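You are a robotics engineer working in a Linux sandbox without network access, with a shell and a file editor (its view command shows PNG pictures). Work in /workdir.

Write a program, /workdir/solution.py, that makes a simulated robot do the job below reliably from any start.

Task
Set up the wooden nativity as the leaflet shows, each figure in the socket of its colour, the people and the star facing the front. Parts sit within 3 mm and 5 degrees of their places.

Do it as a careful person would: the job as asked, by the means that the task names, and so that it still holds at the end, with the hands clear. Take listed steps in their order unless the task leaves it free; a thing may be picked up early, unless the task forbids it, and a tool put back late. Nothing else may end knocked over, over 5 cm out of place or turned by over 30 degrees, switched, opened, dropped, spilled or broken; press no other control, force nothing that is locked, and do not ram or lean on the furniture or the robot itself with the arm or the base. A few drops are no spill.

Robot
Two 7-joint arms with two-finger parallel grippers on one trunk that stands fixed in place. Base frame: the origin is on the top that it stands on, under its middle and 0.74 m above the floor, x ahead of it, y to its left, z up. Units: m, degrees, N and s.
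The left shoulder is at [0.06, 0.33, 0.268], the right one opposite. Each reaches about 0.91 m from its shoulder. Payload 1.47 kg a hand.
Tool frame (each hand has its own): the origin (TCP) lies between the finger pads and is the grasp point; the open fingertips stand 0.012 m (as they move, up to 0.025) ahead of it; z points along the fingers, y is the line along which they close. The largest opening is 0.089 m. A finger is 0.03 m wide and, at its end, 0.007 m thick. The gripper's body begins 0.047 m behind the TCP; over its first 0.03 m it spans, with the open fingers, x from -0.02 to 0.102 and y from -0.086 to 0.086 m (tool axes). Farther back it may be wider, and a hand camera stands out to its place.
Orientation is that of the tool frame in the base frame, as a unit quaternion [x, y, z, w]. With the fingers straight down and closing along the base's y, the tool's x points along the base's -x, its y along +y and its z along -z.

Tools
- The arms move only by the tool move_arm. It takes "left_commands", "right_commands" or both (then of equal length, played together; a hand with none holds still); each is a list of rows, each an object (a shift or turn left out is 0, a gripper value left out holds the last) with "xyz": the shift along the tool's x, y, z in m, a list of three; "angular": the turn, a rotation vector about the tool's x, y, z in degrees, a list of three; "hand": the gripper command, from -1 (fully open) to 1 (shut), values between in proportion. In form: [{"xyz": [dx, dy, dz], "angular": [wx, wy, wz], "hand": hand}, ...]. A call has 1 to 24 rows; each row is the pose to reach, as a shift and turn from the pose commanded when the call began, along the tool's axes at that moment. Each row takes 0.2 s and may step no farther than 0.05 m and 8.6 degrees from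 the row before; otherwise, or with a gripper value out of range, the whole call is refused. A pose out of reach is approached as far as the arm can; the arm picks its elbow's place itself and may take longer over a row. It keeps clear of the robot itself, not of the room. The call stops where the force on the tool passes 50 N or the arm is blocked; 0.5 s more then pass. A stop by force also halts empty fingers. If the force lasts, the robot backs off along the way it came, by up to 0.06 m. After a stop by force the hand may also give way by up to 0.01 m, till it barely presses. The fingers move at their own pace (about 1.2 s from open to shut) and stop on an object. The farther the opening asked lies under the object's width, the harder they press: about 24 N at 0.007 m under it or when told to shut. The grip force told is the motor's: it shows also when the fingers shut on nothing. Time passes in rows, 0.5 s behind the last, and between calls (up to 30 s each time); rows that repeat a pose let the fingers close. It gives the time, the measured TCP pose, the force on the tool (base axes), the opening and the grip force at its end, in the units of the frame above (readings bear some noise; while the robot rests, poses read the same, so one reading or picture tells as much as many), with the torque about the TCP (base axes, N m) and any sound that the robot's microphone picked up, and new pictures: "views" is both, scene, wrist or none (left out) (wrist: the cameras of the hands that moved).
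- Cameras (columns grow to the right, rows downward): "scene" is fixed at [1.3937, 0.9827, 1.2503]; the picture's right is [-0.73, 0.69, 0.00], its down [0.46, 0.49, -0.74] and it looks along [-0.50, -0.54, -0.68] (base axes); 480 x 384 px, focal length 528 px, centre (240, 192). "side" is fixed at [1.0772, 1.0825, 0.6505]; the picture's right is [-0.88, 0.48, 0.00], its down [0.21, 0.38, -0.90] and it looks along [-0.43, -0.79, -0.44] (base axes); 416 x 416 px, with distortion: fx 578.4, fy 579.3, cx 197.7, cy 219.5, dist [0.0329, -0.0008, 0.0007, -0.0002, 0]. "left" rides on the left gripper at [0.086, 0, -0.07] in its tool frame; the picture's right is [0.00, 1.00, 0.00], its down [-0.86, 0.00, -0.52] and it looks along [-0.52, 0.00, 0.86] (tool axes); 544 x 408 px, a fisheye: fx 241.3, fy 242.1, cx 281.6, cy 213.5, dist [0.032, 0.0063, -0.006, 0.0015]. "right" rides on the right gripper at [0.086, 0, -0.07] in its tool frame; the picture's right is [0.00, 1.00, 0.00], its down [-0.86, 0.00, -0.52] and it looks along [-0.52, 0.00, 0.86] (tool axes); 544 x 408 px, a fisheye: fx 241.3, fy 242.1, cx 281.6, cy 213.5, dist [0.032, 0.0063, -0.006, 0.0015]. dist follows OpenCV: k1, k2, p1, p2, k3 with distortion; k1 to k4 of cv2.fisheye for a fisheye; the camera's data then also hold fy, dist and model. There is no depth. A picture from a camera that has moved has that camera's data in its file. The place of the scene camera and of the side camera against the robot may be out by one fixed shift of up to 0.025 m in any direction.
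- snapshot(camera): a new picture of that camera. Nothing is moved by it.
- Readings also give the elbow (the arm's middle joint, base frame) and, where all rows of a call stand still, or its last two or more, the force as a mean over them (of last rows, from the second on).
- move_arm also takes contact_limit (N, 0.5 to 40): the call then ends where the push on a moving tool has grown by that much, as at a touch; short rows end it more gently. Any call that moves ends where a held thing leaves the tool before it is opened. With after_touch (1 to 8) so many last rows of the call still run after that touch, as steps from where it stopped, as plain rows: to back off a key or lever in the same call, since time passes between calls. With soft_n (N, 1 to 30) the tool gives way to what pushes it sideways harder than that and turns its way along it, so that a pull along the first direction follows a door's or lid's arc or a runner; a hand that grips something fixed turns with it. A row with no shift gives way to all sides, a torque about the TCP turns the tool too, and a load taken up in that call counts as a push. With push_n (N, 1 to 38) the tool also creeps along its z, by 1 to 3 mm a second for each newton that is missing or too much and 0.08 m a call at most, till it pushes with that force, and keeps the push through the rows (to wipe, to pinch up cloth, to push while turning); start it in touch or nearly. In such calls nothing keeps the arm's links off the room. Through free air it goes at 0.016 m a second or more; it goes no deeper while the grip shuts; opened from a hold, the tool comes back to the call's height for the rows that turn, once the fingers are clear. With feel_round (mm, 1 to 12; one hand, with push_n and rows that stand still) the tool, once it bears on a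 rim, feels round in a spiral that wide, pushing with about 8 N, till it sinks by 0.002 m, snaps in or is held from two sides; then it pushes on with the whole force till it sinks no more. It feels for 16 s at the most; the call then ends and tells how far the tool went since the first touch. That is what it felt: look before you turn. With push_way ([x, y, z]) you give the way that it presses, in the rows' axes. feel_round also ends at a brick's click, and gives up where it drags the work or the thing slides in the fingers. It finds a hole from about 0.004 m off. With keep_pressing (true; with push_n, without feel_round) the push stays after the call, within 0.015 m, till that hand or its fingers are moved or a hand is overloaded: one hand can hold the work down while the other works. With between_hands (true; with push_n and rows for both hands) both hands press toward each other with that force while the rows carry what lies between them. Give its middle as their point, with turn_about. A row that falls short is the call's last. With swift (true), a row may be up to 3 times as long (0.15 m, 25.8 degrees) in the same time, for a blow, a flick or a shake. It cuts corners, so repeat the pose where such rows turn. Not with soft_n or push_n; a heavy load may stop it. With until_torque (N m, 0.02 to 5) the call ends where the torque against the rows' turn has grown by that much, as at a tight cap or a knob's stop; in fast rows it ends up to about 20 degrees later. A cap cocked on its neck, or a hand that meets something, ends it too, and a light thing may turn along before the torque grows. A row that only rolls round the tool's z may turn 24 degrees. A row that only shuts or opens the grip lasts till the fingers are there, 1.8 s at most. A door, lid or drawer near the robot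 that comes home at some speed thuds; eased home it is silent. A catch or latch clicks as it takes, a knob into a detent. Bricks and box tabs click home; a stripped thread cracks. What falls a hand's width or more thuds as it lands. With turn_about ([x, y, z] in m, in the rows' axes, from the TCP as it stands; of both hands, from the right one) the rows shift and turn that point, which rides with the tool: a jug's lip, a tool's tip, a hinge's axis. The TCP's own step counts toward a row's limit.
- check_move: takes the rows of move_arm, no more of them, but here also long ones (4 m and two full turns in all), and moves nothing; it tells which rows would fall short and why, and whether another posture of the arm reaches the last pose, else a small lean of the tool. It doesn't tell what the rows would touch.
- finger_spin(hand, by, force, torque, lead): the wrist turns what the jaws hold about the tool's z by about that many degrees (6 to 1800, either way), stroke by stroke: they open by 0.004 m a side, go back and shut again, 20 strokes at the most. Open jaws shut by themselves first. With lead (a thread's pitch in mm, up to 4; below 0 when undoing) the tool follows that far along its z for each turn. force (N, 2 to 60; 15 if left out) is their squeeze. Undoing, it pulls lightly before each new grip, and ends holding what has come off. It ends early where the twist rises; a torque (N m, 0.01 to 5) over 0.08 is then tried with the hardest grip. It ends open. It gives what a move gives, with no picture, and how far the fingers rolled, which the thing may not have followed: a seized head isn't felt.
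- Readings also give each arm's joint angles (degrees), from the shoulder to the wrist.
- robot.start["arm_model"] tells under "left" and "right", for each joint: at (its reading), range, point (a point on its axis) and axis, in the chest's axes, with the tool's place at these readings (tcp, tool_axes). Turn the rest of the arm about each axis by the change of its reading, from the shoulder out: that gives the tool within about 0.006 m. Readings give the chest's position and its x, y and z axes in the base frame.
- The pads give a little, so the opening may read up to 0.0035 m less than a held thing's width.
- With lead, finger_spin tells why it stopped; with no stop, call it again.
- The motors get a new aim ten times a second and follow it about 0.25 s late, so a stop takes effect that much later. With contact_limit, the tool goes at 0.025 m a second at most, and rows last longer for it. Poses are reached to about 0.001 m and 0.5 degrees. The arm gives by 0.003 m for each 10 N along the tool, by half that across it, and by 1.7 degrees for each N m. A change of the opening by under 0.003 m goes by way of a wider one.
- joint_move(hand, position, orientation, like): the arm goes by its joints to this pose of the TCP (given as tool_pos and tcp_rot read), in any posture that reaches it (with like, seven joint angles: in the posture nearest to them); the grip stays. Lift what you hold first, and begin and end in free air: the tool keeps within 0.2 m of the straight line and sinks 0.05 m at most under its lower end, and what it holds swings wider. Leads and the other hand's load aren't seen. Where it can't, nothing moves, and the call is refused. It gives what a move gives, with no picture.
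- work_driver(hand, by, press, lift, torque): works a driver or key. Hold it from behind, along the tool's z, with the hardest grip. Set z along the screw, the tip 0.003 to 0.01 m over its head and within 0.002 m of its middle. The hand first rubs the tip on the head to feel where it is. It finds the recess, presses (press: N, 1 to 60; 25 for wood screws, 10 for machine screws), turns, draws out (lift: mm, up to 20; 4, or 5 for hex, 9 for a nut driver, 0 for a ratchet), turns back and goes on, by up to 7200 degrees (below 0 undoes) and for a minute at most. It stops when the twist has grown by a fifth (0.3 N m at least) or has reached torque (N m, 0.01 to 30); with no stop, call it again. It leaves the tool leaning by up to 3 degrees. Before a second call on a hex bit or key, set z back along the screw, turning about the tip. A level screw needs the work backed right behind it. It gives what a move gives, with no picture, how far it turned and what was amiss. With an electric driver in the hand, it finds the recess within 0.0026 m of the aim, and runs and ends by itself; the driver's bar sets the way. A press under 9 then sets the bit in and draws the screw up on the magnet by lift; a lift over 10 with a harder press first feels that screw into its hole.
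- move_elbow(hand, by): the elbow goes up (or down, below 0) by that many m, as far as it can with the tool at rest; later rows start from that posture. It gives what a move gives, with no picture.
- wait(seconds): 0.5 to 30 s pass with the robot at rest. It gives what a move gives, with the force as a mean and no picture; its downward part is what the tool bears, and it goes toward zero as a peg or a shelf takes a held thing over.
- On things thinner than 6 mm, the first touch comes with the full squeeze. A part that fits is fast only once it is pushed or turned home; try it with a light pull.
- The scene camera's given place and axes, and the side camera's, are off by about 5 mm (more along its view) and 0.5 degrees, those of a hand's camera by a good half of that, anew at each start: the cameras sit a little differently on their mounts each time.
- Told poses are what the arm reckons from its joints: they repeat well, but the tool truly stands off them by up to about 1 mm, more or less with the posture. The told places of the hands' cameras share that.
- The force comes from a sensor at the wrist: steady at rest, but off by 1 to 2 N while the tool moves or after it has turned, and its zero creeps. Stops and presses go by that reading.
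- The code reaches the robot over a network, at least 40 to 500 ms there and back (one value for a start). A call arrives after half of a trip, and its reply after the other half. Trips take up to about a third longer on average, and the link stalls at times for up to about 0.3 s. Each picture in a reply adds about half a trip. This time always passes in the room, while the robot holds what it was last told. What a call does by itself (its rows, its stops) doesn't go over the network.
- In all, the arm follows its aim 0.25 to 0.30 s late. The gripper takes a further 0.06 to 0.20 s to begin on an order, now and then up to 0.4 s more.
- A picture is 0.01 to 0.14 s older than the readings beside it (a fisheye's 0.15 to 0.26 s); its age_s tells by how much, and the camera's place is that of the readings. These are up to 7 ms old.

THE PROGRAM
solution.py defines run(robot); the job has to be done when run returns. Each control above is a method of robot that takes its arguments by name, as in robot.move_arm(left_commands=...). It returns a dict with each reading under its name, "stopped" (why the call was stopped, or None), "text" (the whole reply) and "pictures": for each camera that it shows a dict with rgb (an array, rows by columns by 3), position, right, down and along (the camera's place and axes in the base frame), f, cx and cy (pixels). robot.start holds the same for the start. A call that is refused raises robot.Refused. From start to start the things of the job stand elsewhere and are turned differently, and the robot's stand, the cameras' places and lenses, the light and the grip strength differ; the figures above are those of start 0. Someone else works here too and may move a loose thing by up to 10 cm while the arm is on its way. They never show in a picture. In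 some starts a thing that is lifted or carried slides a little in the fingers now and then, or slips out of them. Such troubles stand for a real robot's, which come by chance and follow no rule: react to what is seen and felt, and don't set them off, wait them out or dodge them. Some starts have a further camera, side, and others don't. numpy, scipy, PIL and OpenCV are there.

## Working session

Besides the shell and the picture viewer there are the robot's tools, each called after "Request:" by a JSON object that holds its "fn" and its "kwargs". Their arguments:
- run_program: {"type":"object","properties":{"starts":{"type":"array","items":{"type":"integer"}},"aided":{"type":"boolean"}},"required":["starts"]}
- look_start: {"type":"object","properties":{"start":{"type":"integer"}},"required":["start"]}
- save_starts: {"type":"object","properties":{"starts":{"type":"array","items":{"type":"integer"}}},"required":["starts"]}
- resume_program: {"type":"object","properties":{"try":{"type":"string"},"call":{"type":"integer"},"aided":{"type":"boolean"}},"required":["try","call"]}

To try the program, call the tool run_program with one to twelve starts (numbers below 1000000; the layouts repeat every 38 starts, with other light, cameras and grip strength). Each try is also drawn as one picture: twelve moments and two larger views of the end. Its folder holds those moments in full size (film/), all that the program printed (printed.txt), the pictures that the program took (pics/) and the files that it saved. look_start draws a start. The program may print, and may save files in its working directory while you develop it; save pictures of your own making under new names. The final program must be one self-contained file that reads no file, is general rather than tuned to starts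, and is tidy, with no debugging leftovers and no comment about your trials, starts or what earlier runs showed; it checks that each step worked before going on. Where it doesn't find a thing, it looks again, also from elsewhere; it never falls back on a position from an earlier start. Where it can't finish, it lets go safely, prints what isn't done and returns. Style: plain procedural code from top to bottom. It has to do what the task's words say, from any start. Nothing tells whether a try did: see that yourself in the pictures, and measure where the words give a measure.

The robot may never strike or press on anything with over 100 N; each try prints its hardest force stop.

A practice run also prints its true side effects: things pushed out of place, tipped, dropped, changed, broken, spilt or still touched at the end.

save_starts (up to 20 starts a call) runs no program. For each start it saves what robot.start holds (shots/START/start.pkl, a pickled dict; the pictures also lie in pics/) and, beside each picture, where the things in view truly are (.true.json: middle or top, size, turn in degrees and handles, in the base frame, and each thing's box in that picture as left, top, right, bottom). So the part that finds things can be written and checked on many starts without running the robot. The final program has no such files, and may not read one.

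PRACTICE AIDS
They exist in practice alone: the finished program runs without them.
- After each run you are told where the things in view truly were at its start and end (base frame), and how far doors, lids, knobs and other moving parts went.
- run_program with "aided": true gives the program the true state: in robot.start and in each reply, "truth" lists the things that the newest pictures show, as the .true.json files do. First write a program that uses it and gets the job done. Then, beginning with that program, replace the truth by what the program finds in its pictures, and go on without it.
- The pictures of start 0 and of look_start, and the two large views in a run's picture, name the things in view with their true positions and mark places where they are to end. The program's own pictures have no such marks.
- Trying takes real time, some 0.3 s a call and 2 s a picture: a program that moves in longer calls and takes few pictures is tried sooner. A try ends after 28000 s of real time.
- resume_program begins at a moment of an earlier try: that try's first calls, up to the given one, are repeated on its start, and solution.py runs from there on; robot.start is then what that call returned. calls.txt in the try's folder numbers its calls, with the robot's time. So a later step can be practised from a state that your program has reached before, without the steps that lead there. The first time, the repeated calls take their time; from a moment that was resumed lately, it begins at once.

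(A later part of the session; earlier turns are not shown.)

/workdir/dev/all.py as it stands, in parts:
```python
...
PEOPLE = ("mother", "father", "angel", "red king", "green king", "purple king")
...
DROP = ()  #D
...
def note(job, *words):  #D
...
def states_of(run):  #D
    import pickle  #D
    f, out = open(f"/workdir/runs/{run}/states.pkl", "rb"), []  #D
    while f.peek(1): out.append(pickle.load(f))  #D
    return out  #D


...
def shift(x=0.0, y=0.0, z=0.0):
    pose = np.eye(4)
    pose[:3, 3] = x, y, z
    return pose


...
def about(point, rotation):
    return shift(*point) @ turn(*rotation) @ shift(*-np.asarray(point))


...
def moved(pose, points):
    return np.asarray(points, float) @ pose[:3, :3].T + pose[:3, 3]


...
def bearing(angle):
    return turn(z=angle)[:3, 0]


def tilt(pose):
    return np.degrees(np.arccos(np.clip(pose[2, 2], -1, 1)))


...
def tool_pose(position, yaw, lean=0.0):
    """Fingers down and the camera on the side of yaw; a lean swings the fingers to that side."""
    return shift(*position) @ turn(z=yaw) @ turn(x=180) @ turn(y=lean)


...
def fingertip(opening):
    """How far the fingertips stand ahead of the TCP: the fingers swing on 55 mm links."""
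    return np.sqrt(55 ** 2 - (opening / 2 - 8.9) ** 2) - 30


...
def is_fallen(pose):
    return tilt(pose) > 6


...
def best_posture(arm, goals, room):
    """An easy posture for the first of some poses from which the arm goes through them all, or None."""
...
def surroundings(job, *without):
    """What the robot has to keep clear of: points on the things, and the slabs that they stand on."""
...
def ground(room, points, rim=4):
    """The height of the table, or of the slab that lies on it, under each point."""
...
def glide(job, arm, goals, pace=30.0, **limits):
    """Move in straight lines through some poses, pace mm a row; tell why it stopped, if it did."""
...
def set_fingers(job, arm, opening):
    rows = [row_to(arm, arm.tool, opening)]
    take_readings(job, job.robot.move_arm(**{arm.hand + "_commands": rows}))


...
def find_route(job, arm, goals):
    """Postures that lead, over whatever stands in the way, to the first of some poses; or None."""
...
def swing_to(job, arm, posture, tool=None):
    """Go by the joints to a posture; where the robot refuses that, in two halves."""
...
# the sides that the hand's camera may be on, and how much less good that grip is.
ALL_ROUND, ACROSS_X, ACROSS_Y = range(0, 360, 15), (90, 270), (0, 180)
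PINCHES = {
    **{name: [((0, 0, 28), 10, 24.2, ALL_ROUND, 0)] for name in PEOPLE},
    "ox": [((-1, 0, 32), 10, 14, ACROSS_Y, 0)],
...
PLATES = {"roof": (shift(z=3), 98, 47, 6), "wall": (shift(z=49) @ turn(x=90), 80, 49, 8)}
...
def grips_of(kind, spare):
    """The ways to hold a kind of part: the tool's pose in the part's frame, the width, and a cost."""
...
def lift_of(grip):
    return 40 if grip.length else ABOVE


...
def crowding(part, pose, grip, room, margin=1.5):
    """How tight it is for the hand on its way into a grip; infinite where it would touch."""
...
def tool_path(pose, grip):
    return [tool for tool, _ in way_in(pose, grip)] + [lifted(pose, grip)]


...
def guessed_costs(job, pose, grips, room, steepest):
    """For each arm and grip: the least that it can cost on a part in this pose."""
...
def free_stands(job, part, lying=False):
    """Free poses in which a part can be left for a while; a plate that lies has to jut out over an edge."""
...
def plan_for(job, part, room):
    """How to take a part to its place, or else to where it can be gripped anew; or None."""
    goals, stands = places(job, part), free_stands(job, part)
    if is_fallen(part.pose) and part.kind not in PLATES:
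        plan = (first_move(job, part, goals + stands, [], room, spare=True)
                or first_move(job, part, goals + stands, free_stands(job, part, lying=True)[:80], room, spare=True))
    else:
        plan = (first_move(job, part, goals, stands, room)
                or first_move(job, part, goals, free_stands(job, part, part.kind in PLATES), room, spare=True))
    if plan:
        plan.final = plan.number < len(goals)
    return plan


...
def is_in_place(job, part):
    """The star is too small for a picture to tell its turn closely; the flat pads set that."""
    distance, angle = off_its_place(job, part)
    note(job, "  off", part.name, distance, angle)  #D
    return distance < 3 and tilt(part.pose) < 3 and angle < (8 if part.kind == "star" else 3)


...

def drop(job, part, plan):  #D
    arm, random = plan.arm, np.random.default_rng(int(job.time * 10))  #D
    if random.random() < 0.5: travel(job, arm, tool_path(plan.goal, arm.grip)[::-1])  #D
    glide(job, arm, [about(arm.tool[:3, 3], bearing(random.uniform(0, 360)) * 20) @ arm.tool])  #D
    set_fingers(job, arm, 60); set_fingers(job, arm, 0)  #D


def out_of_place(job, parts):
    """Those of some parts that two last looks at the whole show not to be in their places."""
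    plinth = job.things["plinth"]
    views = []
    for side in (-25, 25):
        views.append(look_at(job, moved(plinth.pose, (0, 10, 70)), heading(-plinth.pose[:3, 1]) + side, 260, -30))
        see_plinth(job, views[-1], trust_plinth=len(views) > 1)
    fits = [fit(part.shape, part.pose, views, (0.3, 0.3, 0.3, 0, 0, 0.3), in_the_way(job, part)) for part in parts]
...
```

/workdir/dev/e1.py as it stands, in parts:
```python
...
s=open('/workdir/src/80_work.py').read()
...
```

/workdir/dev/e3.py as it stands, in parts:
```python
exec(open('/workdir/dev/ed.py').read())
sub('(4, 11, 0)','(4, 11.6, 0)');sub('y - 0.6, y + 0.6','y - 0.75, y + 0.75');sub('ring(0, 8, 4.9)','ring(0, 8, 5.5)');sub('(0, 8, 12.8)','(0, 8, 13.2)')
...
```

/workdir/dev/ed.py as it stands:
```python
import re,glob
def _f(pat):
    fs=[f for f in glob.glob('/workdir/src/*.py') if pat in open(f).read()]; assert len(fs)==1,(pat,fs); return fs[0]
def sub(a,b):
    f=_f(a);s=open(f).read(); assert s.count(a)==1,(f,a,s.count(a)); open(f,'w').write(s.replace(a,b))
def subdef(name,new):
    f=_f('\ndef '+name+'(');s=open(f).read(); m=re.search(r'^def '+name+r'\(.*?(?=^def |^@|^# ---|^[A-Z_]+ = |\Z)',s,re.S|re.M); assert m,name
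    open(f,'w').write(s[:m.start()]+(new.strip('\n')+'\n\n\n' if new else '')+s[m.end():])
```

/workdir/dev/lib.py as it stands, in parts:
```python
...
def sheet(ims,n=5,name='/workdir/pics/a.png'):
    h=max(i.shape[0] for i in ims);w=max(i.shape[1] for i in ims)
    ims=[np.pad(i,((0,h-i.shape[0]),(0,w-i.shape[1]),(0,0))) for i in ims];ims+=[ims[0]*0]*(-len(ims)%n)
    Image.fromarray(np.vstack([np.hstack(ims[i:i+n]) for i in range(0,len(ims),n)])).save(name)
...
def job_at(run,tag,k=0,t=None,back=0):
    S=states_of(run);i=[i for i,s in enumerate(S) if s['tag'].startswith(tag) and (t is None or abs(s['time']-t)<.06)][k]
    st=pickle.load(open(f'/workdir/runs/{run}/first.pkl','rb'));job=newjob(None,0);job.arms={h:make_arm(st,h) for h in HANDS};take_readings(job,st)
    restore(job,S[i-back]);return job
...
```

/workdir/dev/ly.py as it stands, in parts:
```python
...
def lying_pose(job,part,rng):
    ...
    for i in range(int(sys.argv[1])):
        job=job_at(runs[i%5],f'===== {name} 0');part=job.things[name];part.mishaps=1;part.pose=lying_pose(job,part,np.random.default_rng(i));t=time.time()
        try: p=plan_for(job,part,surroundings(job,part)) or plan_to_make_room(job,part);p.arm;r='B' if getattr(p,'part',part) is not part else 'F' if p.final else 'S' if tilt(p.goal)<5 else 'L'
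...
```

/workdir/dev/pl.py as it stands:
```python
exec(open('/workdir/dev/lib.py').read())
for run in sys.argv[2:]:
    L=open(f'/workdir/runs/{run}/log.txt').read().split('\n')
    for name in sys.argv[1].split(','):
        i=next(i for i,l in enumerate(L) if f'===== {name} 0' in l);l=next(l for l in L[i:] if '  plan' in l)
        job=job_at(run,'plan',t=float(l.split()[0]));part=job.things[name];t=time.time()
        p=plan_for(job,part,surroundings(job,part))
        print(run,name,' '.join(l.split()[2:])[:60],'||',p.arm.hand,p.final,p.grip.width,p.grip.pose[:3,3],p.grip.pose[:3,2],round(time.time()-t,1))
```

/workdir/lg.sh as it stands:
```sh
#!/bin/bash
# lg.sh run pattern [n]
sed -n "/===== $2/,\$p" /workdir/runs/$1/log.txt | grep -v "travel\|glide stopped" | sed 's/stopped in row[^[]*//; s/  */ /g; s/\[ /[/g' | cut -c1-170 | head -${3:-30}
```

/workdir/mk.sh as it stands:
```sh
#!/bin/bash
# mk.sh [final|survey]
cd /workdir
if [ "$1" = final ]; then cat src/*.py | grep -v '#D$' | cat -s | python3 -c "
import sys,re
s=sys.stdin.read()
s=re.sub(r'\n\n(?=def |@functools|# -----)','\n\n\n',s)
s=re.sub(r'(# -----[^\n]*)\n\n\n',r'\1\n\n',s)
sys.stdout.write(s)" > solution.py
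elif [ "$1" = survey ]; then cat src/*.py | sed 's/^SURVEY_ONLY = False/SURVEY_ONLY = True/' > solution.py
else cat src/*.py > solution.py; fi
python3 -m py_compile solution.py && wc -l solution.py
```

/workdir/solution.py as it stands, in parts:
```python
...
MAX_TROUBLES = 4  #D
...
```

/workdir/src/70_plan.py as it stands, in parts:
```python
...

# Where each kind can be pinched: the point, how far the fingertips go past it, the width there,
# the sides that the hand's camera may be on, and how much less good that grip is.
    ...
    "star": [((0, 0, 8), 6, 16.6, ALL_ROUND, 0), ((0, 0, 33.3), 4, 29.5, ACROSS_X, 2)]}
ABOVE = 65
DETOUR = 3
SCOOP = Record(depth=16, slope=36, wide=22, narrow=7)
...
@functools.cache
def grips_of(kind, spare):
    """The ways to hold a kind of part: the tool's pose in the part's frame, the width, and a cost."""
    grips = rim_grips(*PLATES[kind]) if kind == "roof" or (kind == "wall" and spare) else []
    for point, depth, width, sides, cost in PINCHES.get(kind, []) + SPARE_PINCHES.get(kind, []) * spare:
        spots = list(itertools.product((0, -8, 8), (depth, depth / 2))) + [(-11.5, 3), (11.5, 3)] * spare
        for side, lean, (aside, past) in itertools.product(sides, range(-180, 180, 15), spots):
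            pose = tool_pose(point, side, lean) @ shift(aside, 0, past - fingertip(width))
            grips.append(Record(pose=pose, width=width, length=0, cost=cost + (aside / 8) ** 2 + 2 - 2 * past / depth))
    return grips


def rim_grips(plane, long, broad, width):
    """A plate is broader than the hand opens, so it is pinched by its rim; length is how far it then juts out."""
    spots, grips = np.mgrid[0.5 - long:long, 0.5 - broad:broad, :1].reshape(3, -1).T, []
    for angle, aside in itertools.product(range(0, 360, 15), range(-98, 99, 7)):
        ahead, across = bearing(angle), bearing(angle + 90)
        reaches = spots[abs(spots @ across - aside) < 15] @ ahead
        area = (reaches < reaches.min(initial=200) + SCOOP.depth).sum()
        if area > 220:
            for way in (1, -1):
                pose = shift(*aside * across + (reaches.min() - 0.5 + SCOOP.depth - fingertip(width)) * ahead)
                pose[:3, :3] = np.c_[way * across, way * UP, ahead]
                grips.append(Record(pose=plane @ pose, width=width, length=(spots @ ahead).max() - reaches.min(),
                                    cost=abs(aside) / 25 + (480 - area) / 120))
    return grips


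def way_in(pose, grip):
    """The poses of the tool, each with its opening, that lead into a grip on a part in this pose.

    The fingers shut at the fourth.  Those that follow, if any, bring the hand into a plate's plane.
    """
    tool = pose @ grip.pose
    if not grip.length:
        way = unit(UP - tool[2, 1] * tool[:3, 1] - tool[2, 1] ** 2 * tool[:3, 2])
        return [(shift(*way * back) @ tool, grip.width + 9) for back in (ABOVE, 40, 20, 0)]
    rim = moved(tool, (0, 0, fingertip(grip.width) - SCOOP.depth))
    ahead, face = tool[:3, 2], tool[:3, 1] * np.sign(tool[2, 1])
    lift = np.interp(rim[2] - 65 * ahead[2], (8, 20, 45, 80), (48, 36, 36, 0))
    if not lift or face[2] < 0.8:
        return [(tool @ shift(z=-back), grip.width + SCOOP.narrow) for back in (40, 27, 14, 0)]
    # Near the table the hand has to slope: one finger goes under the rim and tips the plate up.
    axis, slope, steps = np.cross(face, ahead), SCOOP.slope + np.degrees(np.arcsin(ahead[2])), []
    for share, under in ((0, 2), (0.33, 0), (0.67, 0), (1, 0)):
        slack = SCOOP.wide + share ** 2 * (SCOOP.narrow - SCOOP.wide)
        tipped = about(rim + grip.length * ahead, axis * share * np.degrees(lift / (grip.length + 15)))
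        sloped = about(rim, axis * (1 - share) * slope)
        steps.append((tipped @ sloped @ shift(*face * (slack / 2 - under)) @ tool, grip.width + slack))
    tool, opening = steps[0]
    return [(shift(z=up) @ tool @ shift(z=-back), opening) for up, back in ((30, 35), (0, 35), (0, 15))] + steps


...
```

```bash
cd /workdir && cat > dev/t.py <<'E'
exec(open('/workdir/dev/lib.py').read())
for run,a,b in (('028_start186',238,258),('027_start208',1062,1082),('028_start183',453,480),('025_start201',245,300),('025_start174',915,975)):
    print(run,[(s['tag'].split()[0],round(x['opening'],1)) for s in states_of(run) if a<s['time']<b for x in s['arms'].values() if x['load']])
E
timeout 200 python3 dev/t.py; ./lg.sh 028_start186 "angel 0" 70 | grep "held\|insert\|wigg\|plan\|see \|shut" | cut -c1-150
```

```text
028_start186 [('lifted', 23.2), ('travel', 23.2), ('travel', 23.2), ('plinth', 22.8), ('held', 22.8), ('plinth', 22.8), ('held', 22.8), ('insert', 22.8)]
027_start208 [('lifted', 23.1), ('travel', 23.1), ('plinth', 22.9), ('held', 22.9), ('plinth', 22.9), ('held', 22.9), ('insert', 22.9)]
028_start183 [('lifted', 23.2), ('travel', 23.2), ('travel', 23.2), ('plinth', 22.9), ('held', 22.9), ('plinth', 22.9), ('held', 22.9), ('glide', 22.9), ('insert', 22.9), ('wiggled', 22.9)]
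025_start201 [('lifted', 23.2), ('travel', 23.2), ('travel', 23.2), ('travel', 23.2), ('plinth', 23.2), ('held', 23.2), ('plinth', 23.2), ('held', 23.2), ('insert', 23.2), ('lifted', 23.2), ('travel', 23.2), ('plinth', 23.2), ('held', 23.2), ('plinth', 23.2), ('held', 23.2), ('insert', 23.2)]
025_start174 [('lifted', 23.1), ('travel', 23.1), ('travel', 23.1), ('plinth', 23.1), ('held', 23.1), ('plinth', 23.1), ('held', 23.1), ('insert', 23.1), ('lifted', 23.1), ('travel', 23.1), ('plinth', 23.1), ('held', 23.1), ('plinth', 23.1), ('held', 23.1), ('insert', 23.1)]
 861.7 plan left final 24.2 [0. -8. 47.91] [-0. 0. -1.] [-0. -1. 0.] 283 7.208625 [0. 2.59]
 868.1 see angel [-0.12 0.16 -0. ] [0. -0. 1.48] sup 0.69 230 plain inf rival 0.45
 873.7 shut 23.2 -0.02 0.81 [0. 0.1 0.4]
 879.9 TROUBLE angel stopped (left hand): the held thing left the tool; the commanded pose is now the measured one
 888.5 see angel [1.8 -4.66 -0. ] [-0. 0. -6.33] sup 0.1 196 plain inf rival 0.12
 945.9 plan left VIA0 24.2 [13.24 -0. 44.88] [-0.87 0. -0.5 ] [-0.5 -0. 0.87] 1797 12.260076 [0. 0.09]
 962.2 see angel [-0.24 0.76 0.06] [0.23 0.83 -0.52] sup 0.74 177 plain inf rival 0.56
 967.8 shut 25.2 0.43 -2.17 [-0.9 0.3 3.1]
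 976.7 held [0.15 -0.88 -0.01 0. -0.14 1.38] 0.4 108 | slid [-0.4 -0.72 -4.61] [0.17 -4.44 2.53] 0.49 1
 990.7 held [0.79 -1.04 0.14 -0. 0.05 1.82] 0.39 256 | slid [1.06 -2.1 1.57] [1.12 -2.66 -1.5 ] 0.7 2
 995.6 held [-0.46 0.26 0.04 0.01 -0.11 0.18] 0.69 134 | slid [-0.38 0.28 0.25] [0.04 -0.27 0.24] 0.69 1
 998.0 insert 0 [-0.71 -0.2 0.48] [-0.33 0.11 -0.09] [-0.5 -0.3 2. ]
1007.7 see angel [-0.17 -0.75 -0. ] [0. 0. -1.] sup 0.68 273 plain inf rival 0.27
1007.7 plan left final 24.2 [0. -8. 47.91] [-0. 0. -1.] [-0. -1. 0.] 181 7.170828 [0. 2.59]
1012.9 see angel [-0.03 0.2 -0. ] [0. 0. 0.11] sup 0.75 227 plain inf rival 0.48
1018.6 shut 23.2 0.27 0.11 [0.2 0.1 0.2]
1025.5 held [-0.78 -1.04 -0.14 -0. -0.34 1.86] 0.56 208 | slid [-0.14 -1.11 -1.07] [0.09 -1.48 1.22] 0.65 1
1030.8 held [-0.62 -0.52 -0.07 0.01 0.05 4.47] 0.52 196 | slid [-0.19 -0.55 -0.66] [0.35 0.45 -5.11] 0.54 1
1035.0 insert 0 [-0.31 -0.24 1.83] [-0.09 0.51 0.1 ] [-0.6 0.5 2.6]
1038.4 wiggled [-0.6 -0.74 1.51] [-0.21 0.39 0.1 ] [-0.3 -0.1 3.1]
1042.6 wiggled [-0.7 -1.12 1.36] [-0.21 0.05 0.1 ] [0. -0.3 3.2]
1053.6 see angel [-0.9 -0.07 -0.25] [0.26 0.14 12.38] sup 0.7 243 plain inf rival 0.42
1053.6 plan right final 24.2 [-0. -12.88 45.16] [-0. 0.26 -0.97] [-0. -0.97 -0.26] 651 7.9783945 [0. 1.17]
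1061.2 see angel [-0.12 -0.35 0.13] [0.03 0.13 1.03] sup 0.71 226 plain inf rival 0.49
1067.1 shut 23.2 -0.01 -0.19 [-0.4 0.2 0.7]
1071.8 held [-0.27 -0.08 -0.04 0. 0.01 -0.19] 0.66 193 | slid [0.09 -0.08 -0.32] [0.02 0.36 -0.24] 0.67 1
1077.1 held [0.09 0.05 0. 0.01 0.01 0.12] 0.62 194 | slid [-0.08 0.04 0.11] [0.01 -0.14 0.1 ] 0.63 1
1080.2 insert 0 [0.05 -0.74 11.66] [-0.25 -0.16 0.08] [-0.1 -0.1 0.6]
1083.6 wiggled [-0.15 0.56 10.46] [-0.25 -0.16 0.08] [-0.4 -0.2 3. ]
1087.8 wiggled [0.05 -0.64 10.26] [-0.36 -0.16 0.09] [0.2 -0.3 2.5]
1089.9 held [-0.6 -0. -0.05 -0. 0.12 -0.82] 0.36 187 | slid [0.4 0.06 0.51] [-0.41 8.33 3.08] 0.64 1
1100.3 held [0.96 0.04 0.15 -0. 0.09 1.71] 0.34 279 | slid [-0.1 0.29 0.77] [-0.2 8.35 2.94] 0.61 2
1107.4 insert 1 [-0.09 0.16 0.42] [0.16 0.18 0.27] [-0.7 -0.3 2.6]
1113.0 see angel [-0.54 -0.32 0.05] [0.29 0.58 2.55] sup 0.71 237 plain inf rival 0.29
```

```bash
cd /workdir && python3 - <<'E'
exec(open('/workdir/dev/ed.py').read())
sub('''ALL_ROUND, ACROSS_X, ACROSS_Y = range(0, 360, 15), (90, 270), (0, 180)
PINCHES = {
    **{name: [((0, 0, 28), 10, 24.2, ALL_ROUND, 0)] for name in PEOPLE},''','''# The people are eight-sided to the touch, and sit most firmly with their flats on the pads.
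ALL_ROUND, FLATS, ACROSS_X, ACROSS_Y = range(0, 360, 15), np.arange(22.5, 360, 45), (90, 270), (0, 180)
PINCHES = {
    **{name: [((0, 0, 28), 10, 24.2, FLATS, 0), ((0, 0, 28), 10, 24.2, ALL_ROUND, 2)] for name in PEOPLE},''')
sub('''angle < (8 if part.kind == "star" else 3)''','''angle < (8 if part.kind == "star" else 3.8)''')
E
sed -i "s/p.grip.pose\[:3,2\],round/p.grip.pose[:3,2],p.grip.pose[:3,0],np.array(job.info[2]),round/; s/\[:60\]/[:0]/" dev/pl.py; timeout 550 python3 dev/pl.py "mother,father,angel,red king,green king,purple king" 027_start176 027_start178 028_start184 028_start183 
```

```text
027_start176 mother  || left True 24.2 [-0.   -0.   42.91] [ 0.  0. -1.] [-0.92  0.38  0.  ] [1.07 0.39] 0.5
027_start176 father  || left True 24.2 [-0.   -0.   42.91] [ 0.  0. -1.] [-0.92  0.38  0.  ] [0.   1.75] 0.4
027_start176 angel  || left True 24.2 [ 0.   -8.   47.91] [-0.  0. -1.] [-0. -1.  0.] [0.   2.99] 1.1
027_start176 red king  || left True 24.2 [-3.06 -7.39 42.91] [-0.  0. -1.] [-0.38 -0.92  0.  ] [0.   2.07] 0.6
027_start176 green king  || left True 24.2 [10.7  -4.43 40.33] [-0.24  0.1  -0.97] [ 0.89 -0.37 -0.26] [0.   0.88] 1.2
027_start176 purple king  || left True 24.2 [ 0.    0.   42.91] [-0. -0. -1.] [ 0.92 -0.38  0.  ] [0. 0.] 0.7
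027_start178 mother  || left True 24.2 [ 0.    0.   42.91] [-0. -0. -1.] [ 0.92 -0.38  0.  ] [1.35 0.08] 0.3
027_start178 father  || left True 24.2 [ 0.    0.   42.91] [-0. -0. -1.] [ 0.92 -0.38  0.  ] [0.89 1.93] 0.3
027_start178 angel  || left True 24.2 [ 0.   -8.   47.91] [-0.  0. -1.] [-0. -1.  0.] [0.   2.89] 1.0
027_start178 red king  || left True 24.2 [-3.06 -7.39 42.91] [-0.  0. -1.] [-0.38 -0.92  0.  ] [0.   1.84] 0.6
027_start178 green king  || left True 24.2 [ 4.   -6.93 42.91] [-0. -0. -1.] [ 0.5  -0.87  0.  ] [0.   0.93] 2.0
027_start178 purple king  || left True 24.2 [ 3.57 -1.48 44.47] [ 0.24 -0.1  -0.97] [ 0.89 -0.37  0.26] [0.   0.56] 0.6
028_start184 mother  || left True 24.2 [ 0.    0.   42.91] [-0. -0. -1.] [ 0.92 -0.38  0.  ] [1.12 0.11] 0.3
028_start184 father  || left True 24.2 [-0.   -0.   42.91] [ 0.  0. -1.] [-0.92  0.38  0.  ] [0.   1.78] 0.3
028_start184 angel  || left True 24.2 [ 0.   -8.   47.91] [-0.  0. -1.] [-0. -1.  0.] [0.   2.85] 1.0
028_start184 red king  || left True 24.2 [ 3.06 -7.39 42.91] [-0. -0. -1.] [ 0.38 -0.92  0.  ] [0.   2.11] 0.6
028_start184 green king  || left True 24.2 [ 5.66 -5.66 42.91] [-0. -0. -1.] [ 0.71 -0.71  0.  ] [0.   0.16] 1.2
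028_start184 purple king  || left True 24.2 [ 0.    0.   42.91] [-0. -0. -1.] [ 0.92 -0.38  0.  ] [0. 0.] 0.6
028_start183 mother  || left True 24.2 [ 0.    0.   42.91] [-0. -0. -1.] [ 0.92 -0.38  0.  ] [0.98 0.18] 0.3
028_start183 father  || left True 24.2 [ 0.    0.   42.91] [-0. -0. -1.] [ 0.92 -0.38  0.  ] [0.   2.06] 0.3
028_start183 angel  || left True 24.2 [ 0.   -8.   47.91] [-0.  0. -1.] [-0. -1.  0.] [0.   2.72] 0.9
028_start183 red king  || left True 24.2 [ 3.06 -7.39 42.91] [-0. -0. -1.] [ 0.38 -0.92  0.  ] [0.  1.5] 1.0
028_start183 green king  || left False 24.2 [ 0.   -0.   42.91] [-0.  0. -1.] [-0.92 -0.38  0.  ] [0. 0. 0. 0.] 3.3
028_start183 purple king  || right True 24.2 [ 3.57 -1.48 44.47] [ 0.24 -0.1  -0.97] [ 0.89 -0.37  0.26] [0.   0.15] 0.7
```

```bash
cd /workdir && python3 - <<'E'
exec(open('/workdir/dev/ed.py').read())
sub('''((0, 0, 28), 10, 24.2, ALL_ROUND, 2)]''','''((0, 0, 28), 10, 24.2, ALL_ROUND, 1.5)]''')
subdef('drop','''def drop(job, part, plan):  #D
    arm, random = plan.arm, np.random.default_rng(int(job.time * 10))  #D
    mode, lean = random.random(), random.uniform(0, 25)  #D
    if mode < 0.35:  #D
        glide(job, arm, [shift(z=-random.uniform(0, 0.6) * lift_of(arm.grip)) @ arm.tool]); lean = random.uniform(0, 4)  #D
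    else:  #D
        stops = [arm.joints] + find_route(job, arm, tool_path(plan.goal, arm.grip)[::-1])  #D
        at = min(random.uniform(0.1, 1.25), 0.999) * (len(stops) - 1)  #D
        for stop in stops[1:int(at) + 1] + [stops[int(at)] + at % 1 * (stops[int(at) + 1] - stops[int(at)])]:  #D
            if abs(stop - arm.joints).max() > 1: swing_to(job, arm, stop)  #D
    glide(job, arm, [about(moved(part.pose, part.shape.middle), bearing(random.uniform(0, 360)) * lean * min(1, 35 / part.shape.radius)) @ arm.tool])  #D
    note(job, "  DROP", part.name, mode, part.pose[:3, 3])  #D
    set_fingers(job, arm, arm.opening + 12); job.robot.wait(seconds=0.5); set_fingers(job, arm, 0)  #D
''')
E
cat > dev/ly2.py <<'E'
__name__='x';exec(open('/workdir/dev/ly.py').read())
runs=['027_start176','027_start178','028_start184','028_start183','027_start208'];ims=[]
for a in sys.argv[1:]:
    name,i=a.split(':');i=int(i)
    job=job_at(runs[i%5],f'===== {name} 0');part=job.things[name];part.pose=lying_pose(job,part,np.random.default_rng(i));c=moved(part.pose,part.shape.middle)
    room=surroundings(job,part);g=np.mgrid[-150:150,-150:150,:1].T[0]*(1,1,1)+c
    im=np.dstack([60+5*ground(room,g,rim=0)]*3).astype('u1')
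    for P_,col in((room.cloud,None),(moved(part.pose,part.shape.cloud),(255,0,0))):
        for p in P_[np.argsort(P_[:,2])]: cv2.circle(im,(int(p[0]-c[0]+150),int(p[1]-c[1]+150)),1,col or (0,int(min(255,60+2*p[2])),255),-1)
    cv2.putText(im,f'{a} {c.round()} {part.pose[2,:3].round()}',(2,12),0,.38,(255,255,255));ims.append(im)
sheet(ims)
E
timeout 300 python3 dev/ly2.py baby:6 baby:8 baby:11 gable:0 gable:5 gable:6 gable:9 star:8 star:9 star:13
```

```text
(no output)
```

View /workdir/pics/a.png

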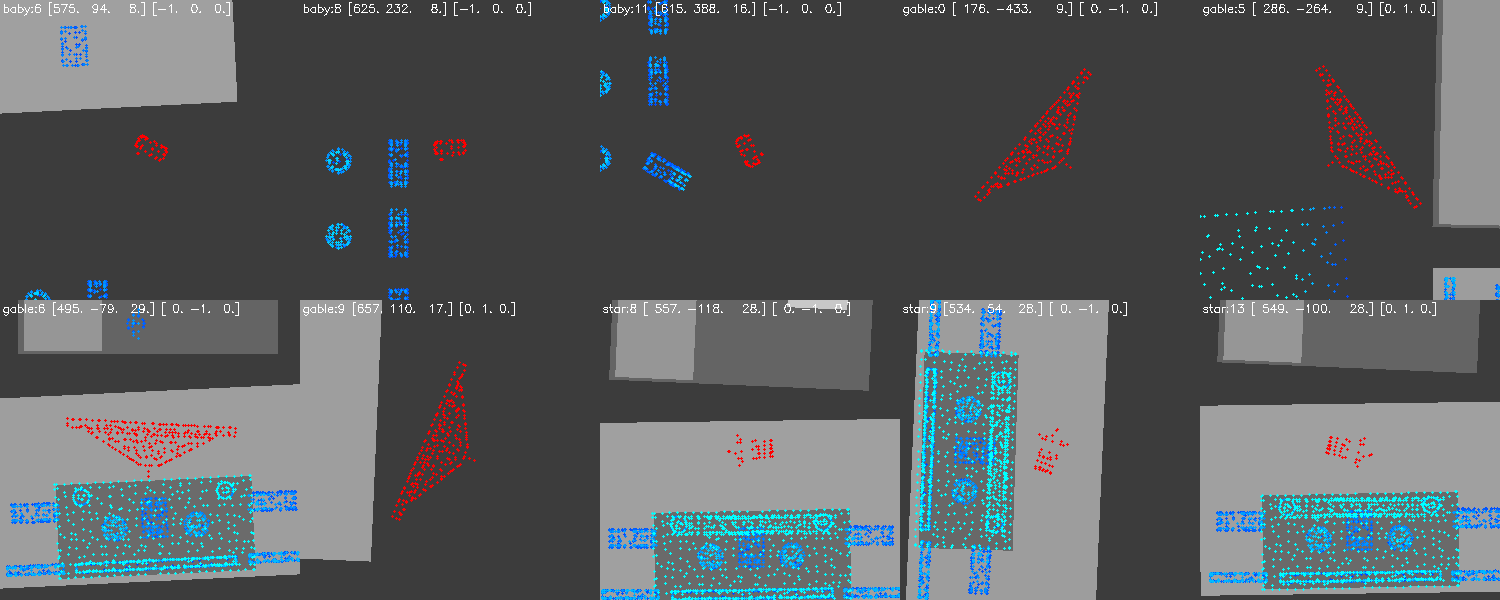

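```bash
cd /workdir && sed -n '/^def baby/,/^def all_shapes/p' src/20_shapes.py | head -90; cat > dev/ly3.py <<'E'
__name__='x';exec(open('/workdir/dev/ly.py').read())
runs=['027_start176','027_start178','028_start184','028_start183','027_start208'];ims=[]
for a in sys.argv[1:]:
    name,i=a.split(':');i=int(i)
    job=job_at(runs[i%5],f'===== {name} 0');part=job.things[name];part.pose=lying_pose(job,part,np.random.default_rng(i))
    room=surroundings(job,part);G=grips_of(part.kind,True);c=guessed_costs(job,part.pose,G,room,.1);ch=list(itertools.product(job.arms.values(),G))
    f=np.flatnonzero(np.isfinite(c));f2=[k for k in f if crowding(part,part.pose,ch[k][1],room)<np.inf]
    f3=[k for k in f2[:150] if best_posture(ch[k][0],tool_path(part.pose,ch[k][1]),room) is not None]
    print(a,len(G),len(f),len(f2),len(f3),len(free_stands(job,part)),len(free_stands(job,part,True)),sorted(set((ch[k][0].hand[0],ch[k][1].width,round(180-tilt(part.pose@ch[k][1].pose)),round(180-tilt(ch[k][1].pose))) for k in f3)))
E
timeout 500 python3 dev/ly3.py baby:6 baby:8 baby:11 gable:0 gable:5 gable:6 gable:9 star:8 star:9 star:13
```

```text
def baby():
    quarter = np.linspace(0, np.pi / 2, 4)
    profile = [(max(4 * np.sin(a), 0.1), 4 - 4 * np.cos(a)) for a in quarter]
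    profile = [(0, 0)] + profile + [(radius, 14.3 - z) for radius, z in profile[::-1]] + [(0, 14.3)]
    bundle = []
    for corners, paint, _ in lathe(profile, "pink", sides=16):
        corners = moved(turn(z=11.25), corners)
        bundle.append((corners + np.sign(corners.round(6)) * (4, 11.6, 0), paint, None))
    marks = [on_top(oblong(-5, 5, y - 0.75, y + 0.75), 14.3, "red", "pink") for y in (-3, -8)]
    marks.append(on_top(ring(0, 8, 5.5), 14.3, "skin", "pink"))
    return make_shape([bundle, ball(5.1, (0, 8, 13.2), "skin")] + marks)


def fence():
    solids = [block(-28, 28, -4, 4, 0, 17.7, "brown")]
    solids += [block(x, x + 8, -4, 4, 17.7, 55.5, "brown") for x in (-28, -4, 20)]
    solids += [block(x, x + 16, -4, 4, z, z + 8, "brown") for x in (-20, 4) for z in (27, 44)]
    return make_shape(solids)


def wall():
    meadow = [(x, 30.5 + 4 * np.sin((x + 37) / 12.4)) for x in np.linspace(-78.5, 78.5, 17)]
    hills = [(78.5, 46), (66, 56), (48, 42), (13, 73), (-19, 40), (-47, 65)]
    return make_shape([
        block(-80, 80, -4, 4, 0, 98, "white"),
        on_front(oblong(-78.5, 78.5, 13.5, 96.5), -4, "night", "white"),
        on_front(meadow + hills, -4 - LIFT, "hill", "night"),
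        on_front([(-78.5, 13.5), (78.5, 13.5)] + meadow[::-1], -4 - LIFT, "grass", "grass"),
        on_front([(-55, 55.5), (-37, 55.5), (-47, 65.5)], -4 - 2 * LIFT, "white", "night"),
        on_front([(4, 63), (13, 65), (25, 62), (13, 73.5)], -4 - 2 * LIFT, "white", "night")])


def post():
    return make_shape([lathe(
        [(0, 0), (7.3, 0), (8, 0.8), (8, 22), (6.5, 26), (8, 32), (8, 79), (6.5, 85), (8, 89),
         (8, 98), (3, 98), (3, 114.5), (2, 116), (0, 116)], ["red"] * 10 + ["peg"] * 3)])


def roof():
    holes = [on_top(ring(x, -33, 3.6), 6, "hole", "straw") for x in (-72, 72)]
    under = [patch(ring(x, -33, 3.6), lambda u, v: (u, -66 - v, -LIFT), "hole", "straw")
             for x in (-72, 72)]
    return make_shape([block(-98, 98, -47, 47, 0, 6, "straw")] + holes + under)


def gable():
    solids = [block(-84, 84, -9, 9, 0, 8, "red"),
              board([(-62, 8), (62, 8), (62, 12), (9, 42), (-9, 42), (-62, 12)], -7, 7, "white"),
              lathe([(0, 42), (2.8, 42), (2.8, 51.5), (1.8, 53), (0, 53)], "peg")]
    solids += [on_top(ring(x, 0, 4), 8, "hole", "red") for x in (-72, 72)]
    for x, paint in ((-31, "red"), (0, "blue"), (31, "red")):
        solids.append(on_front(ring(x, 16, 5.8, 12), -7, paint, "white"))
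        solids += [on_front(ring(x + leaf, 16, 3, 4), -7, "green", "white") for leaf in (-9, 9)]
    return make_shape(solids)


def star():
    points = ring(0, 0, 1, 10)[:, ::-1] * (-1, 1) * np.tile([15.5, 6.7], 5)[:, None] + (0, 28.5)
    cap = lathe([(0, 0), (8.3, 0), (8.3, 13), (3, 16), (3, 21), (0, 21)], "gold")
    return make_shape([cap, board(points, -2.5, 2.5, "gold")])


def sockets_of_plinth():
    slots = [(0, 78, 80.5, 4.5), (-121, 78, 28.5, 4.5), (121, 78, 28.5, 4.5), (0, 32, 12.5, 19.5),
             (-121, 22, 21.5, 9.5), (121, 22, 21.5, 9.5), (-118, -56, 21.5, 9.5)]
    return ([oblong(x - a, x + a, y - b, y + b) for x, y, a, b in slots]
            + [ring(x, 40, 12.55, 28) for x in (-41, 41)] + [ring(x, 8, 8.5) for x in (-72, 72)]
            + [ring(x, -56, 12.55, 28) for x in (-48, 40, 85, 130)])


def plinth():
    shape = make_shape([block(-160, 160, -95, 95, 0, 20, "sand")]
                       + [on_top(hole, 20, "hole", "sand") for hole in sockets_of_plinth()])
    shape.edges.lengths *= shape.edges.flat  # The outer edges are rounded: only the sockets are fitted.
    return shape


def rack():
    """The tray of the stable's parts, with its rack and with the block under the roof."""
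    return make_shape([block(x0, x1, y0, y1, 0, top, "tray") for x0, x1, y0, y1, top in SLABS["rack"]])


def leaflet():
    sheet = block(-210, 210, 0, 2, 7, 313, "paper")
    return make_shape([[(moved(turn(x=-LEAFLET_LEAN), corners), *paints) for corners, *paints in sheet]])


def all_shapes():
baby:6 2304 712 474 143 56 112 [('l', 31.2, 0, 90), ('l', 31.2, 15, 75), ('l', 31.2, 15, 105), ('l', 31.2, 30, 60), ('l', 31.2, 30, 120), ('l', 31.2, 45, 45), ('l', 32, 0, 90), ('l', 32, 15, 75), ('l', 32, 15, 105), ('l', 32, 30, 60), ('l', 32, 30, 120), ('l', 32, 45, 45)]
baby:8 2304 566 122 81 72 144 [('l', 31.2, 0, 90), ('l', 31.2, 15, 105), ('l', 31.2, 30, 120), ('l', 31.2, 45, 135), ('l', 31.2, 60, 150), ('l', 32, 30, 120), ('l', 32, 45, 135), ('l', 32, 60, 150)]
baby:11 2304 568 234 150 56 112 [('l', 31.2, 0, 90), ('l', 31.2, 15, 75), ('l', 31.2, 15, 105), ('l', 31.2, 30, 60), ('l', 31.2, 30, 120), ('l', 32, 0, 90), ('l', 32, 15, 75), ('l', 32, 15, 105), ('l', 32, 30, 60), ('l', 32, 30, 120)]
gable:0 5760 1892 6 0 68 96 []
gable:5 5760 2964 4 2 68 96 [('l', 5.6, 15, 90)]
gable:6 5760 2468 0 0 66 80 []
gable:9 5760 2310 4 4 64 100 [('l', 5.6, 0, 90), ('l', 5.6, 15, 90)]
star:8 5376 770 0 0 120 228 []
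star:9 5376 740 0 0 108 212 []
star:13 5376 702 0 0 120 228 []
```

```bash
cd /workdir && python3 - <<'E'
exec(open('/workdir/dev/ed.py').read())
sub('''    if is_fallen(part.pose) and part.kind not in PLATES:
        plan = (''','''    if is_fallen(part.pose) and part.kind not in PLATES:
        stands += [shift(z=7) @ pose for pose in stands if part.kind == "baby"]  # The fingers reach below it.
        plan = (''')
E
(timeout 560 python3 dev/ly.py 12 baby manger fence post > dev/o1.txt &  timeout 560 python3 dev/ly.py 10 ox llama angel "green king" > dev/o2.txt; wait); cat dev/o1.txt dev/o2.txt
```

```text
baby S S B S S L L(18s) S L L S S
manger F F S F F S F F S S L S
ox S F S F L S S L F S
llama -0p(24s) -1t(27s) -2t(25s) -3t(28s) -4p(24s) -5p(20s) -6p(28s) -7p(25s) -8t(28s) -9t(43s)Traceback (most recent call last):
  File "/workdir/dev/ly.py", line 21, in <module>
    job=job_at(runs[i%5],f'===== {name} 0');part=job.things[name];part.mishaps=1;part.pose=lying_pose(job,part,np.random.default_rng(i));t=time.time()
  File "<string>", line 82, in job_at
IndexError: list index out of range
```

```bash
cd /workdir && sed -n '/^def all_shapes/,$p' src/20_shapes.py; timeout 500 python3 dev/ly3.py llama:1 llama:2 ox:1
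```

```text
def all_shapes():
    hat = [(0, 60), (12, 60), (12, 62), (7, 62), (6.3, 67), (0, 67)]
    cap = [(0, 57), (9.2, 57), (7.9, 63), (2, 70), (0, 70)]
    return {
        "plinth": plinth(), "leaflet": leaflet(), "rack": rack(),
        "manger": manger(), "baby": baby(),
        "mother": person("blue", "white", [lathe(hat, "white")]),
        "father": person("brown", "gold", [lathe(cap, "red")]), "angel": angel(),
        "red king": king("red", "gold"), "green king": king("green", "white"),
        "purple king": king("purple", "gold"),
        "ox": animal([(14.6, 26), (22.5, 27), (25.3, 32), (23.7, 36), (20.3, 42), (23.2, 49),
                      (17.5, 44), (14.6, 44.7), (10.6, 48), (10.6, 42), (2.7, 43.2), (-17, 39.4),
                      (-20.5, 33.4)], (19, 35.8), "orange", 1),
        "donkey": animal([(14, 33), (17, 37.2), (23.6, 34), (26.2, 38.4), (18.6, 48.2), (18.7, 56),
                          (15, 49), (13.5, 49.5), (11, 55), (10.4, 45), (4.5, 37.7), (-16, 37.5),
                          (-19.5, 32.2)], (19.2, 42.7), "grey", -1),
        "llama": animal([(15, 31.3), (16.2, 54), (23.3, 55.3), (24, 59.2), (16.5, 63.8),
                         (15.2, 70.5), (13, 63.2), (9.7, 61.3), (7.7, 38.4), (-15, 37.3),
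                         (-20, 40.4), (-19, 26.3)], (17.2, 59.3), "cream", 1),
        "fence": fence(), "wall": wall(), "post": post(), "roof": roof(), "gable": gable(),
        "star": star()}


llama:1 2304 422 72 72 110 180 [('l', 35.4, 0, 90), ('l', 35.4, 15, 75), ('l', 35.4, 15, 105), ('l', 35.4, 30, 60), ('l', 42, 0, 90), ('l', 42, 15, 75), ('l', 42, 15, 105), ('l', 42, 30, 60), ('r', 35.4, 0, 90), ('r', 35.4, 15, 75), ('r', 35.4, 15, 105), ('r', 42, 0, 90), ('r', 42, 15, 75), ('r', 42, 15, 105)]
llama:2 2304 336 66 66 116 196 [('l', 35.4, 0, 90), ('l', 35.4, 15, 75), ('l', 35.4, 15, 105), ('l', 35.4, 30, 120), ('l', 42, 0, 90), ('l', 42, 15, 75), ('l', 42, 15, 105), ('l', 42, 30, 60), ('l', 42, 30, 120)]
ox:1 1920 434 243 150 80 152 [('l', 42, 0, 90), ('l', 42, 15, 75), ('l', 42, 15, 105), ('l', 42, 30, 60), ('l', 42, 30, 120), ('l', 42, 45, 45), ('l', 42, 60, 30), ('l', 45.8, 0, 90), ('l', 45.8, 15, 75), ('l', 45.8, 15, 105), ('l', 45.8, 30, 60), ('l', 45.8, 30, 120), ('l', 45.8, 45, 135), ('r', 45.8, 0, 90), ('r', 45.8, 15, 75), ('r', 45.8, 15, 105), ('r', 45.8, 30, 120)]
```

```bash
cd /workdir && python3 - <<'E'
import re
f='/workdir/src/70_plan.py';s=open(f).read()
a=s.index('# Where each kind can be pinched');b=s.index('ABOVE = 65')
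s=s[:a]+'''def pinch(point, depth, width, sides, cost=0.0, slack=9):
    """Where a part can be pinched.

    The fingertips go depth past the point, opened by slack more than the width there.  sides are
    the directions that the hand's camera may be in, and cost tells how much less good the pinch is.
    """
    return Record(point=point, depth=depth, width=width, sides=sides, cost=cost, opening=width + slack)


# The people are eight-sided to the touch, and sit most firmly with their flats on the pads.
ALL_ROUND, FLATS, ACROSS_X, ACROSS_Y = range(0, 360, 15), np.arange(22.5, 360, 45), (90, 270), (0, 180)
PINCHES = {
    **{name: [pinch((0, 0, 28), 10, 24.2, FLATS), pinch((0, 0, 28), 10, 24.2, ALL_ROUND, 1.5)] for name in PEOPLE},
    "ox": [pinch((-1, 0, 32), 10, 14, ACROSS_Y)],
    "donkey": [pinch((1, 0, 32), 10, 14, ACROSS_Y)],
    "llama": [pinch((1, 0, 32), 10, 14, ACROSS_Y), pinch((4, 0, 48), 10, 14, ACROSS_Y, 0.5)],
    "manger": [pinch((0, 0, 23), 7, 24, ACROSS_X), pinch((0, 0, 23), 7, 38, ACROSS_Y, 0.5)],
    "baby": [pinch((0, 0, 9.3), 3, 16, ACROSS_X), pinch((0, 0, 9.3), 3, 32, ACROSS_Y, 3)],
    "fence": [pinch((0, 0, 48), 12, 8, ACROSS_Y)],
    "wall": [pinch((0, 0, 84), 16, 8, ACROSS_Y)],
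    "post": [pinch((0, 0, 76), 14, 16, ALL_ROUND)],
    "gable": [pinch((0, 0, 28), 12, 14, ACROSS_Y)],
    "star": [pinch((0, 0, 29), 7, 5, ACROSS_Y)]}
# Further pinches, for a part that has fallen or is hemmed in.
SPARE_PINCHES = {
    **{name: [pinch((0, 0, z), 10, 24.2, ALL_ROUND, 1) for z in (7, 16)] for name in PEOPLE},
    **{name: [pinch((x, y, 35), 8, width, ACROSS_X, 1, slack) for y in (-3, 3)]
       + [pinch((0, 0, 6), 6, 42, ACROSS_X, 1, 16), pinch((0, 0, 6), 6, 18, ACROSS_Y, 1)]
       for name, x, width, slack in (("ox", 2.4, 45.8, 9), ("donkey", -3.3, 45.7, 9), ("llama", -2.2, 35.4, 23))},
    "manger": [pinch((x, 0, z), 8, 38, ACROSS_Y) for x in (-6, 6) for z in (7, 22)]
              + [pinch((0, y, z), 8, 24, ACROSS_X) for y in (-11, 11) for z in (7, 22)],
    "baby": [pinch((x, 0, z), 3, 31.2, ACROSS_Y, 1) for x in (-3, 3) for z in (5, 9.3)],
    "fence": [pinch((0, y, 42), 5, 56, ACROSS_X, 1) for y in (-2, 2)] + [pinch((0, 0, 9), 9, 8, ACROSS_Y, 1)],
    "post": [pinch((0, 0, z), 7, 16, ALL_ROUND, 1) for z in (10, 42, 58, 93)] + [pinch((0, 0, 108), 7, 6, ALL_ROUND, 3)],
    "gable": [pinch((0, 0, 48), 6, 5.6, ALL_ROUND, 2)] + [pinch((x, 0, 18), 10, 14, ACROSS_Y, 2) for x in (-30, 30)],
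    "star": [pinch((0, 0, 8), 6, 16.6, ALL_ROUND), pinch((0, 0, 8), 3, 16.6, ALL_ROUND, 3, 5),
             pinch((0, 0, 33.3), 4, 29.5, ACROSS_X, 2)]}
'''+s[b:]
open(f,'w').write(s)
exec(open('/workdir/dev/ed.py').read())
subdef('grips_of','''def grips_of(kind, spare):
    """The ways to hold a kind of part: the tool's pose in the part's frame, the width, the opening, and a cost."""
    grips = rim_grips(*PLATES[kind]) if kind == "roof" or (kind == "wall" and spare) else []
    for at in PINCHES.get(kind, []) + SPARE_PINCHES.get(kind, []) * spare:
        spots = list(itertools.product((0, -8, 8), (at.depth, at.depth / 2))) + [(-11.5, 3), (11.5, 3)] * spare
        for side, lean, (aside, past) in itertools.product(at.sides, range(-180, 180, 15), spots):
            grips.append(Record(pose=tool_pose(at.point, side, lean) @ shift(aside, 0, past - fingertip(at.width)),
                                width=at.width, opening=at.opening, length=0,
                                cost=at.cost + (aside / 8) ** 2 + 2 - 2 * past / at.depth))
    return grips
''')
sub('''(shift(*way * back) @ tool, grip.width + 9)''','''(shift(*way * back) @ tool, grip.opening)''')
sub('''(tool @ shift(z=-back), grip.width + SCOOP.narrow)''','''(tool @ shift(z=-back), grip.opening)''')
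sub('''grips.append(Record(pose=plane @ pose, width=width, length=(spots @ ahead).max() - reaches.min(),
''','''grips.append(Record(pose=plane @ pose, width=width, opening=width + SCOOP.narrow,
                                    length=(spots @ ahead).max() - reaches.min(),
''')
E
grep -n -B2 "^def grips_of" src/70_plan.py
(timeout 560 python3 dev/ly.py 10 "left fence" "right post" star > dev/o1.txt &  timeout 560 python3 dev/ly.py 10 llama angel "green king" > dev/o2.txt; wait); cat dev/o1.txt dev/o2.txt
```

```text
46-
47-@functools.cache
48:def grips_of(kind, spare):
left fence L L(14s) S L S L(14s) L(18s) L S S
right post S(15s) F(13s) F(24s) -3t(250s) F -5p(44s) F F(28s) F(15s) F
llama L S S S S L S L S S
angel S(24s) S -2t(140s) S B(162s) L(67s) S -7p(22s) S -9p(16s)
```

```bash
cd /workdir && cat > dc.sh <<'E'
#!/bin/bash
# dc.sh 'python expr of names' : drop-campaign build
cd /workdir; ./mk.sh; sed -i "s/^DROP = ()/DROP = $1/; s/^MAX_TROUBLES = 4/MAX_TROUBLES = ${2:-4}/" solution.py
E
chmod +x dc.sh; ./dc.sh '[s[0] for s in STEPS if s[0] not in ("wall", "roof", "left post", "gable")]' 3; grep -n "^DROP" solution.py; cat sm.py
```

```text
2171 solution.py
64:DROP = [s[0] for s in STEPS if s[0] not in ("wall", "roof", "left post", "gable")]  #D
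#!/usr/bin/env python3
# sm.py RUN: one line per part
import sys,glob,re
for d in sorted(glob.glob(f'/workdir/runs/{sys.argv[1]}*')):
    out=[];last=None
    for l in open(d+'/log.txt',errors='ignore'):
        w=l.split()
        if len(w)<2: continue
        if w[1]=='=====':
            n=' '.join(w[2:-1])
            out.append(f'| {n}:' if n!=last else '/');last=n
        elif w[1] in('insert','pushed','wiggled'): out.append(w[1][0]+'%.0f'%float(re.findall(r'\[([^\]]*)\]',l)[0].split()[2]))
        elif w[1]=='plan' and w[3].startswith('VIA'): out.append('via')
        elif w[1]=='TROUBLE': out.append(f'!!{w[0]} '+' '.join(w[2:])[len(last)+1:][:50]+'!!')
        elif w[1]=='search' and last: out.append('S')
        elif w[1]=='held' and w[-1]=='2': out.append('H2')
        elif w[1]=='neighbour': out.append('N')
        elif w[1]=='off' and float(w[-2])<20: out.append('(%.1f,%.1f)'%(float(w[-2]),float(w[-1])))
    print(d[14:],w[0],' '.join(out).replace(' / ','/'));print()
```

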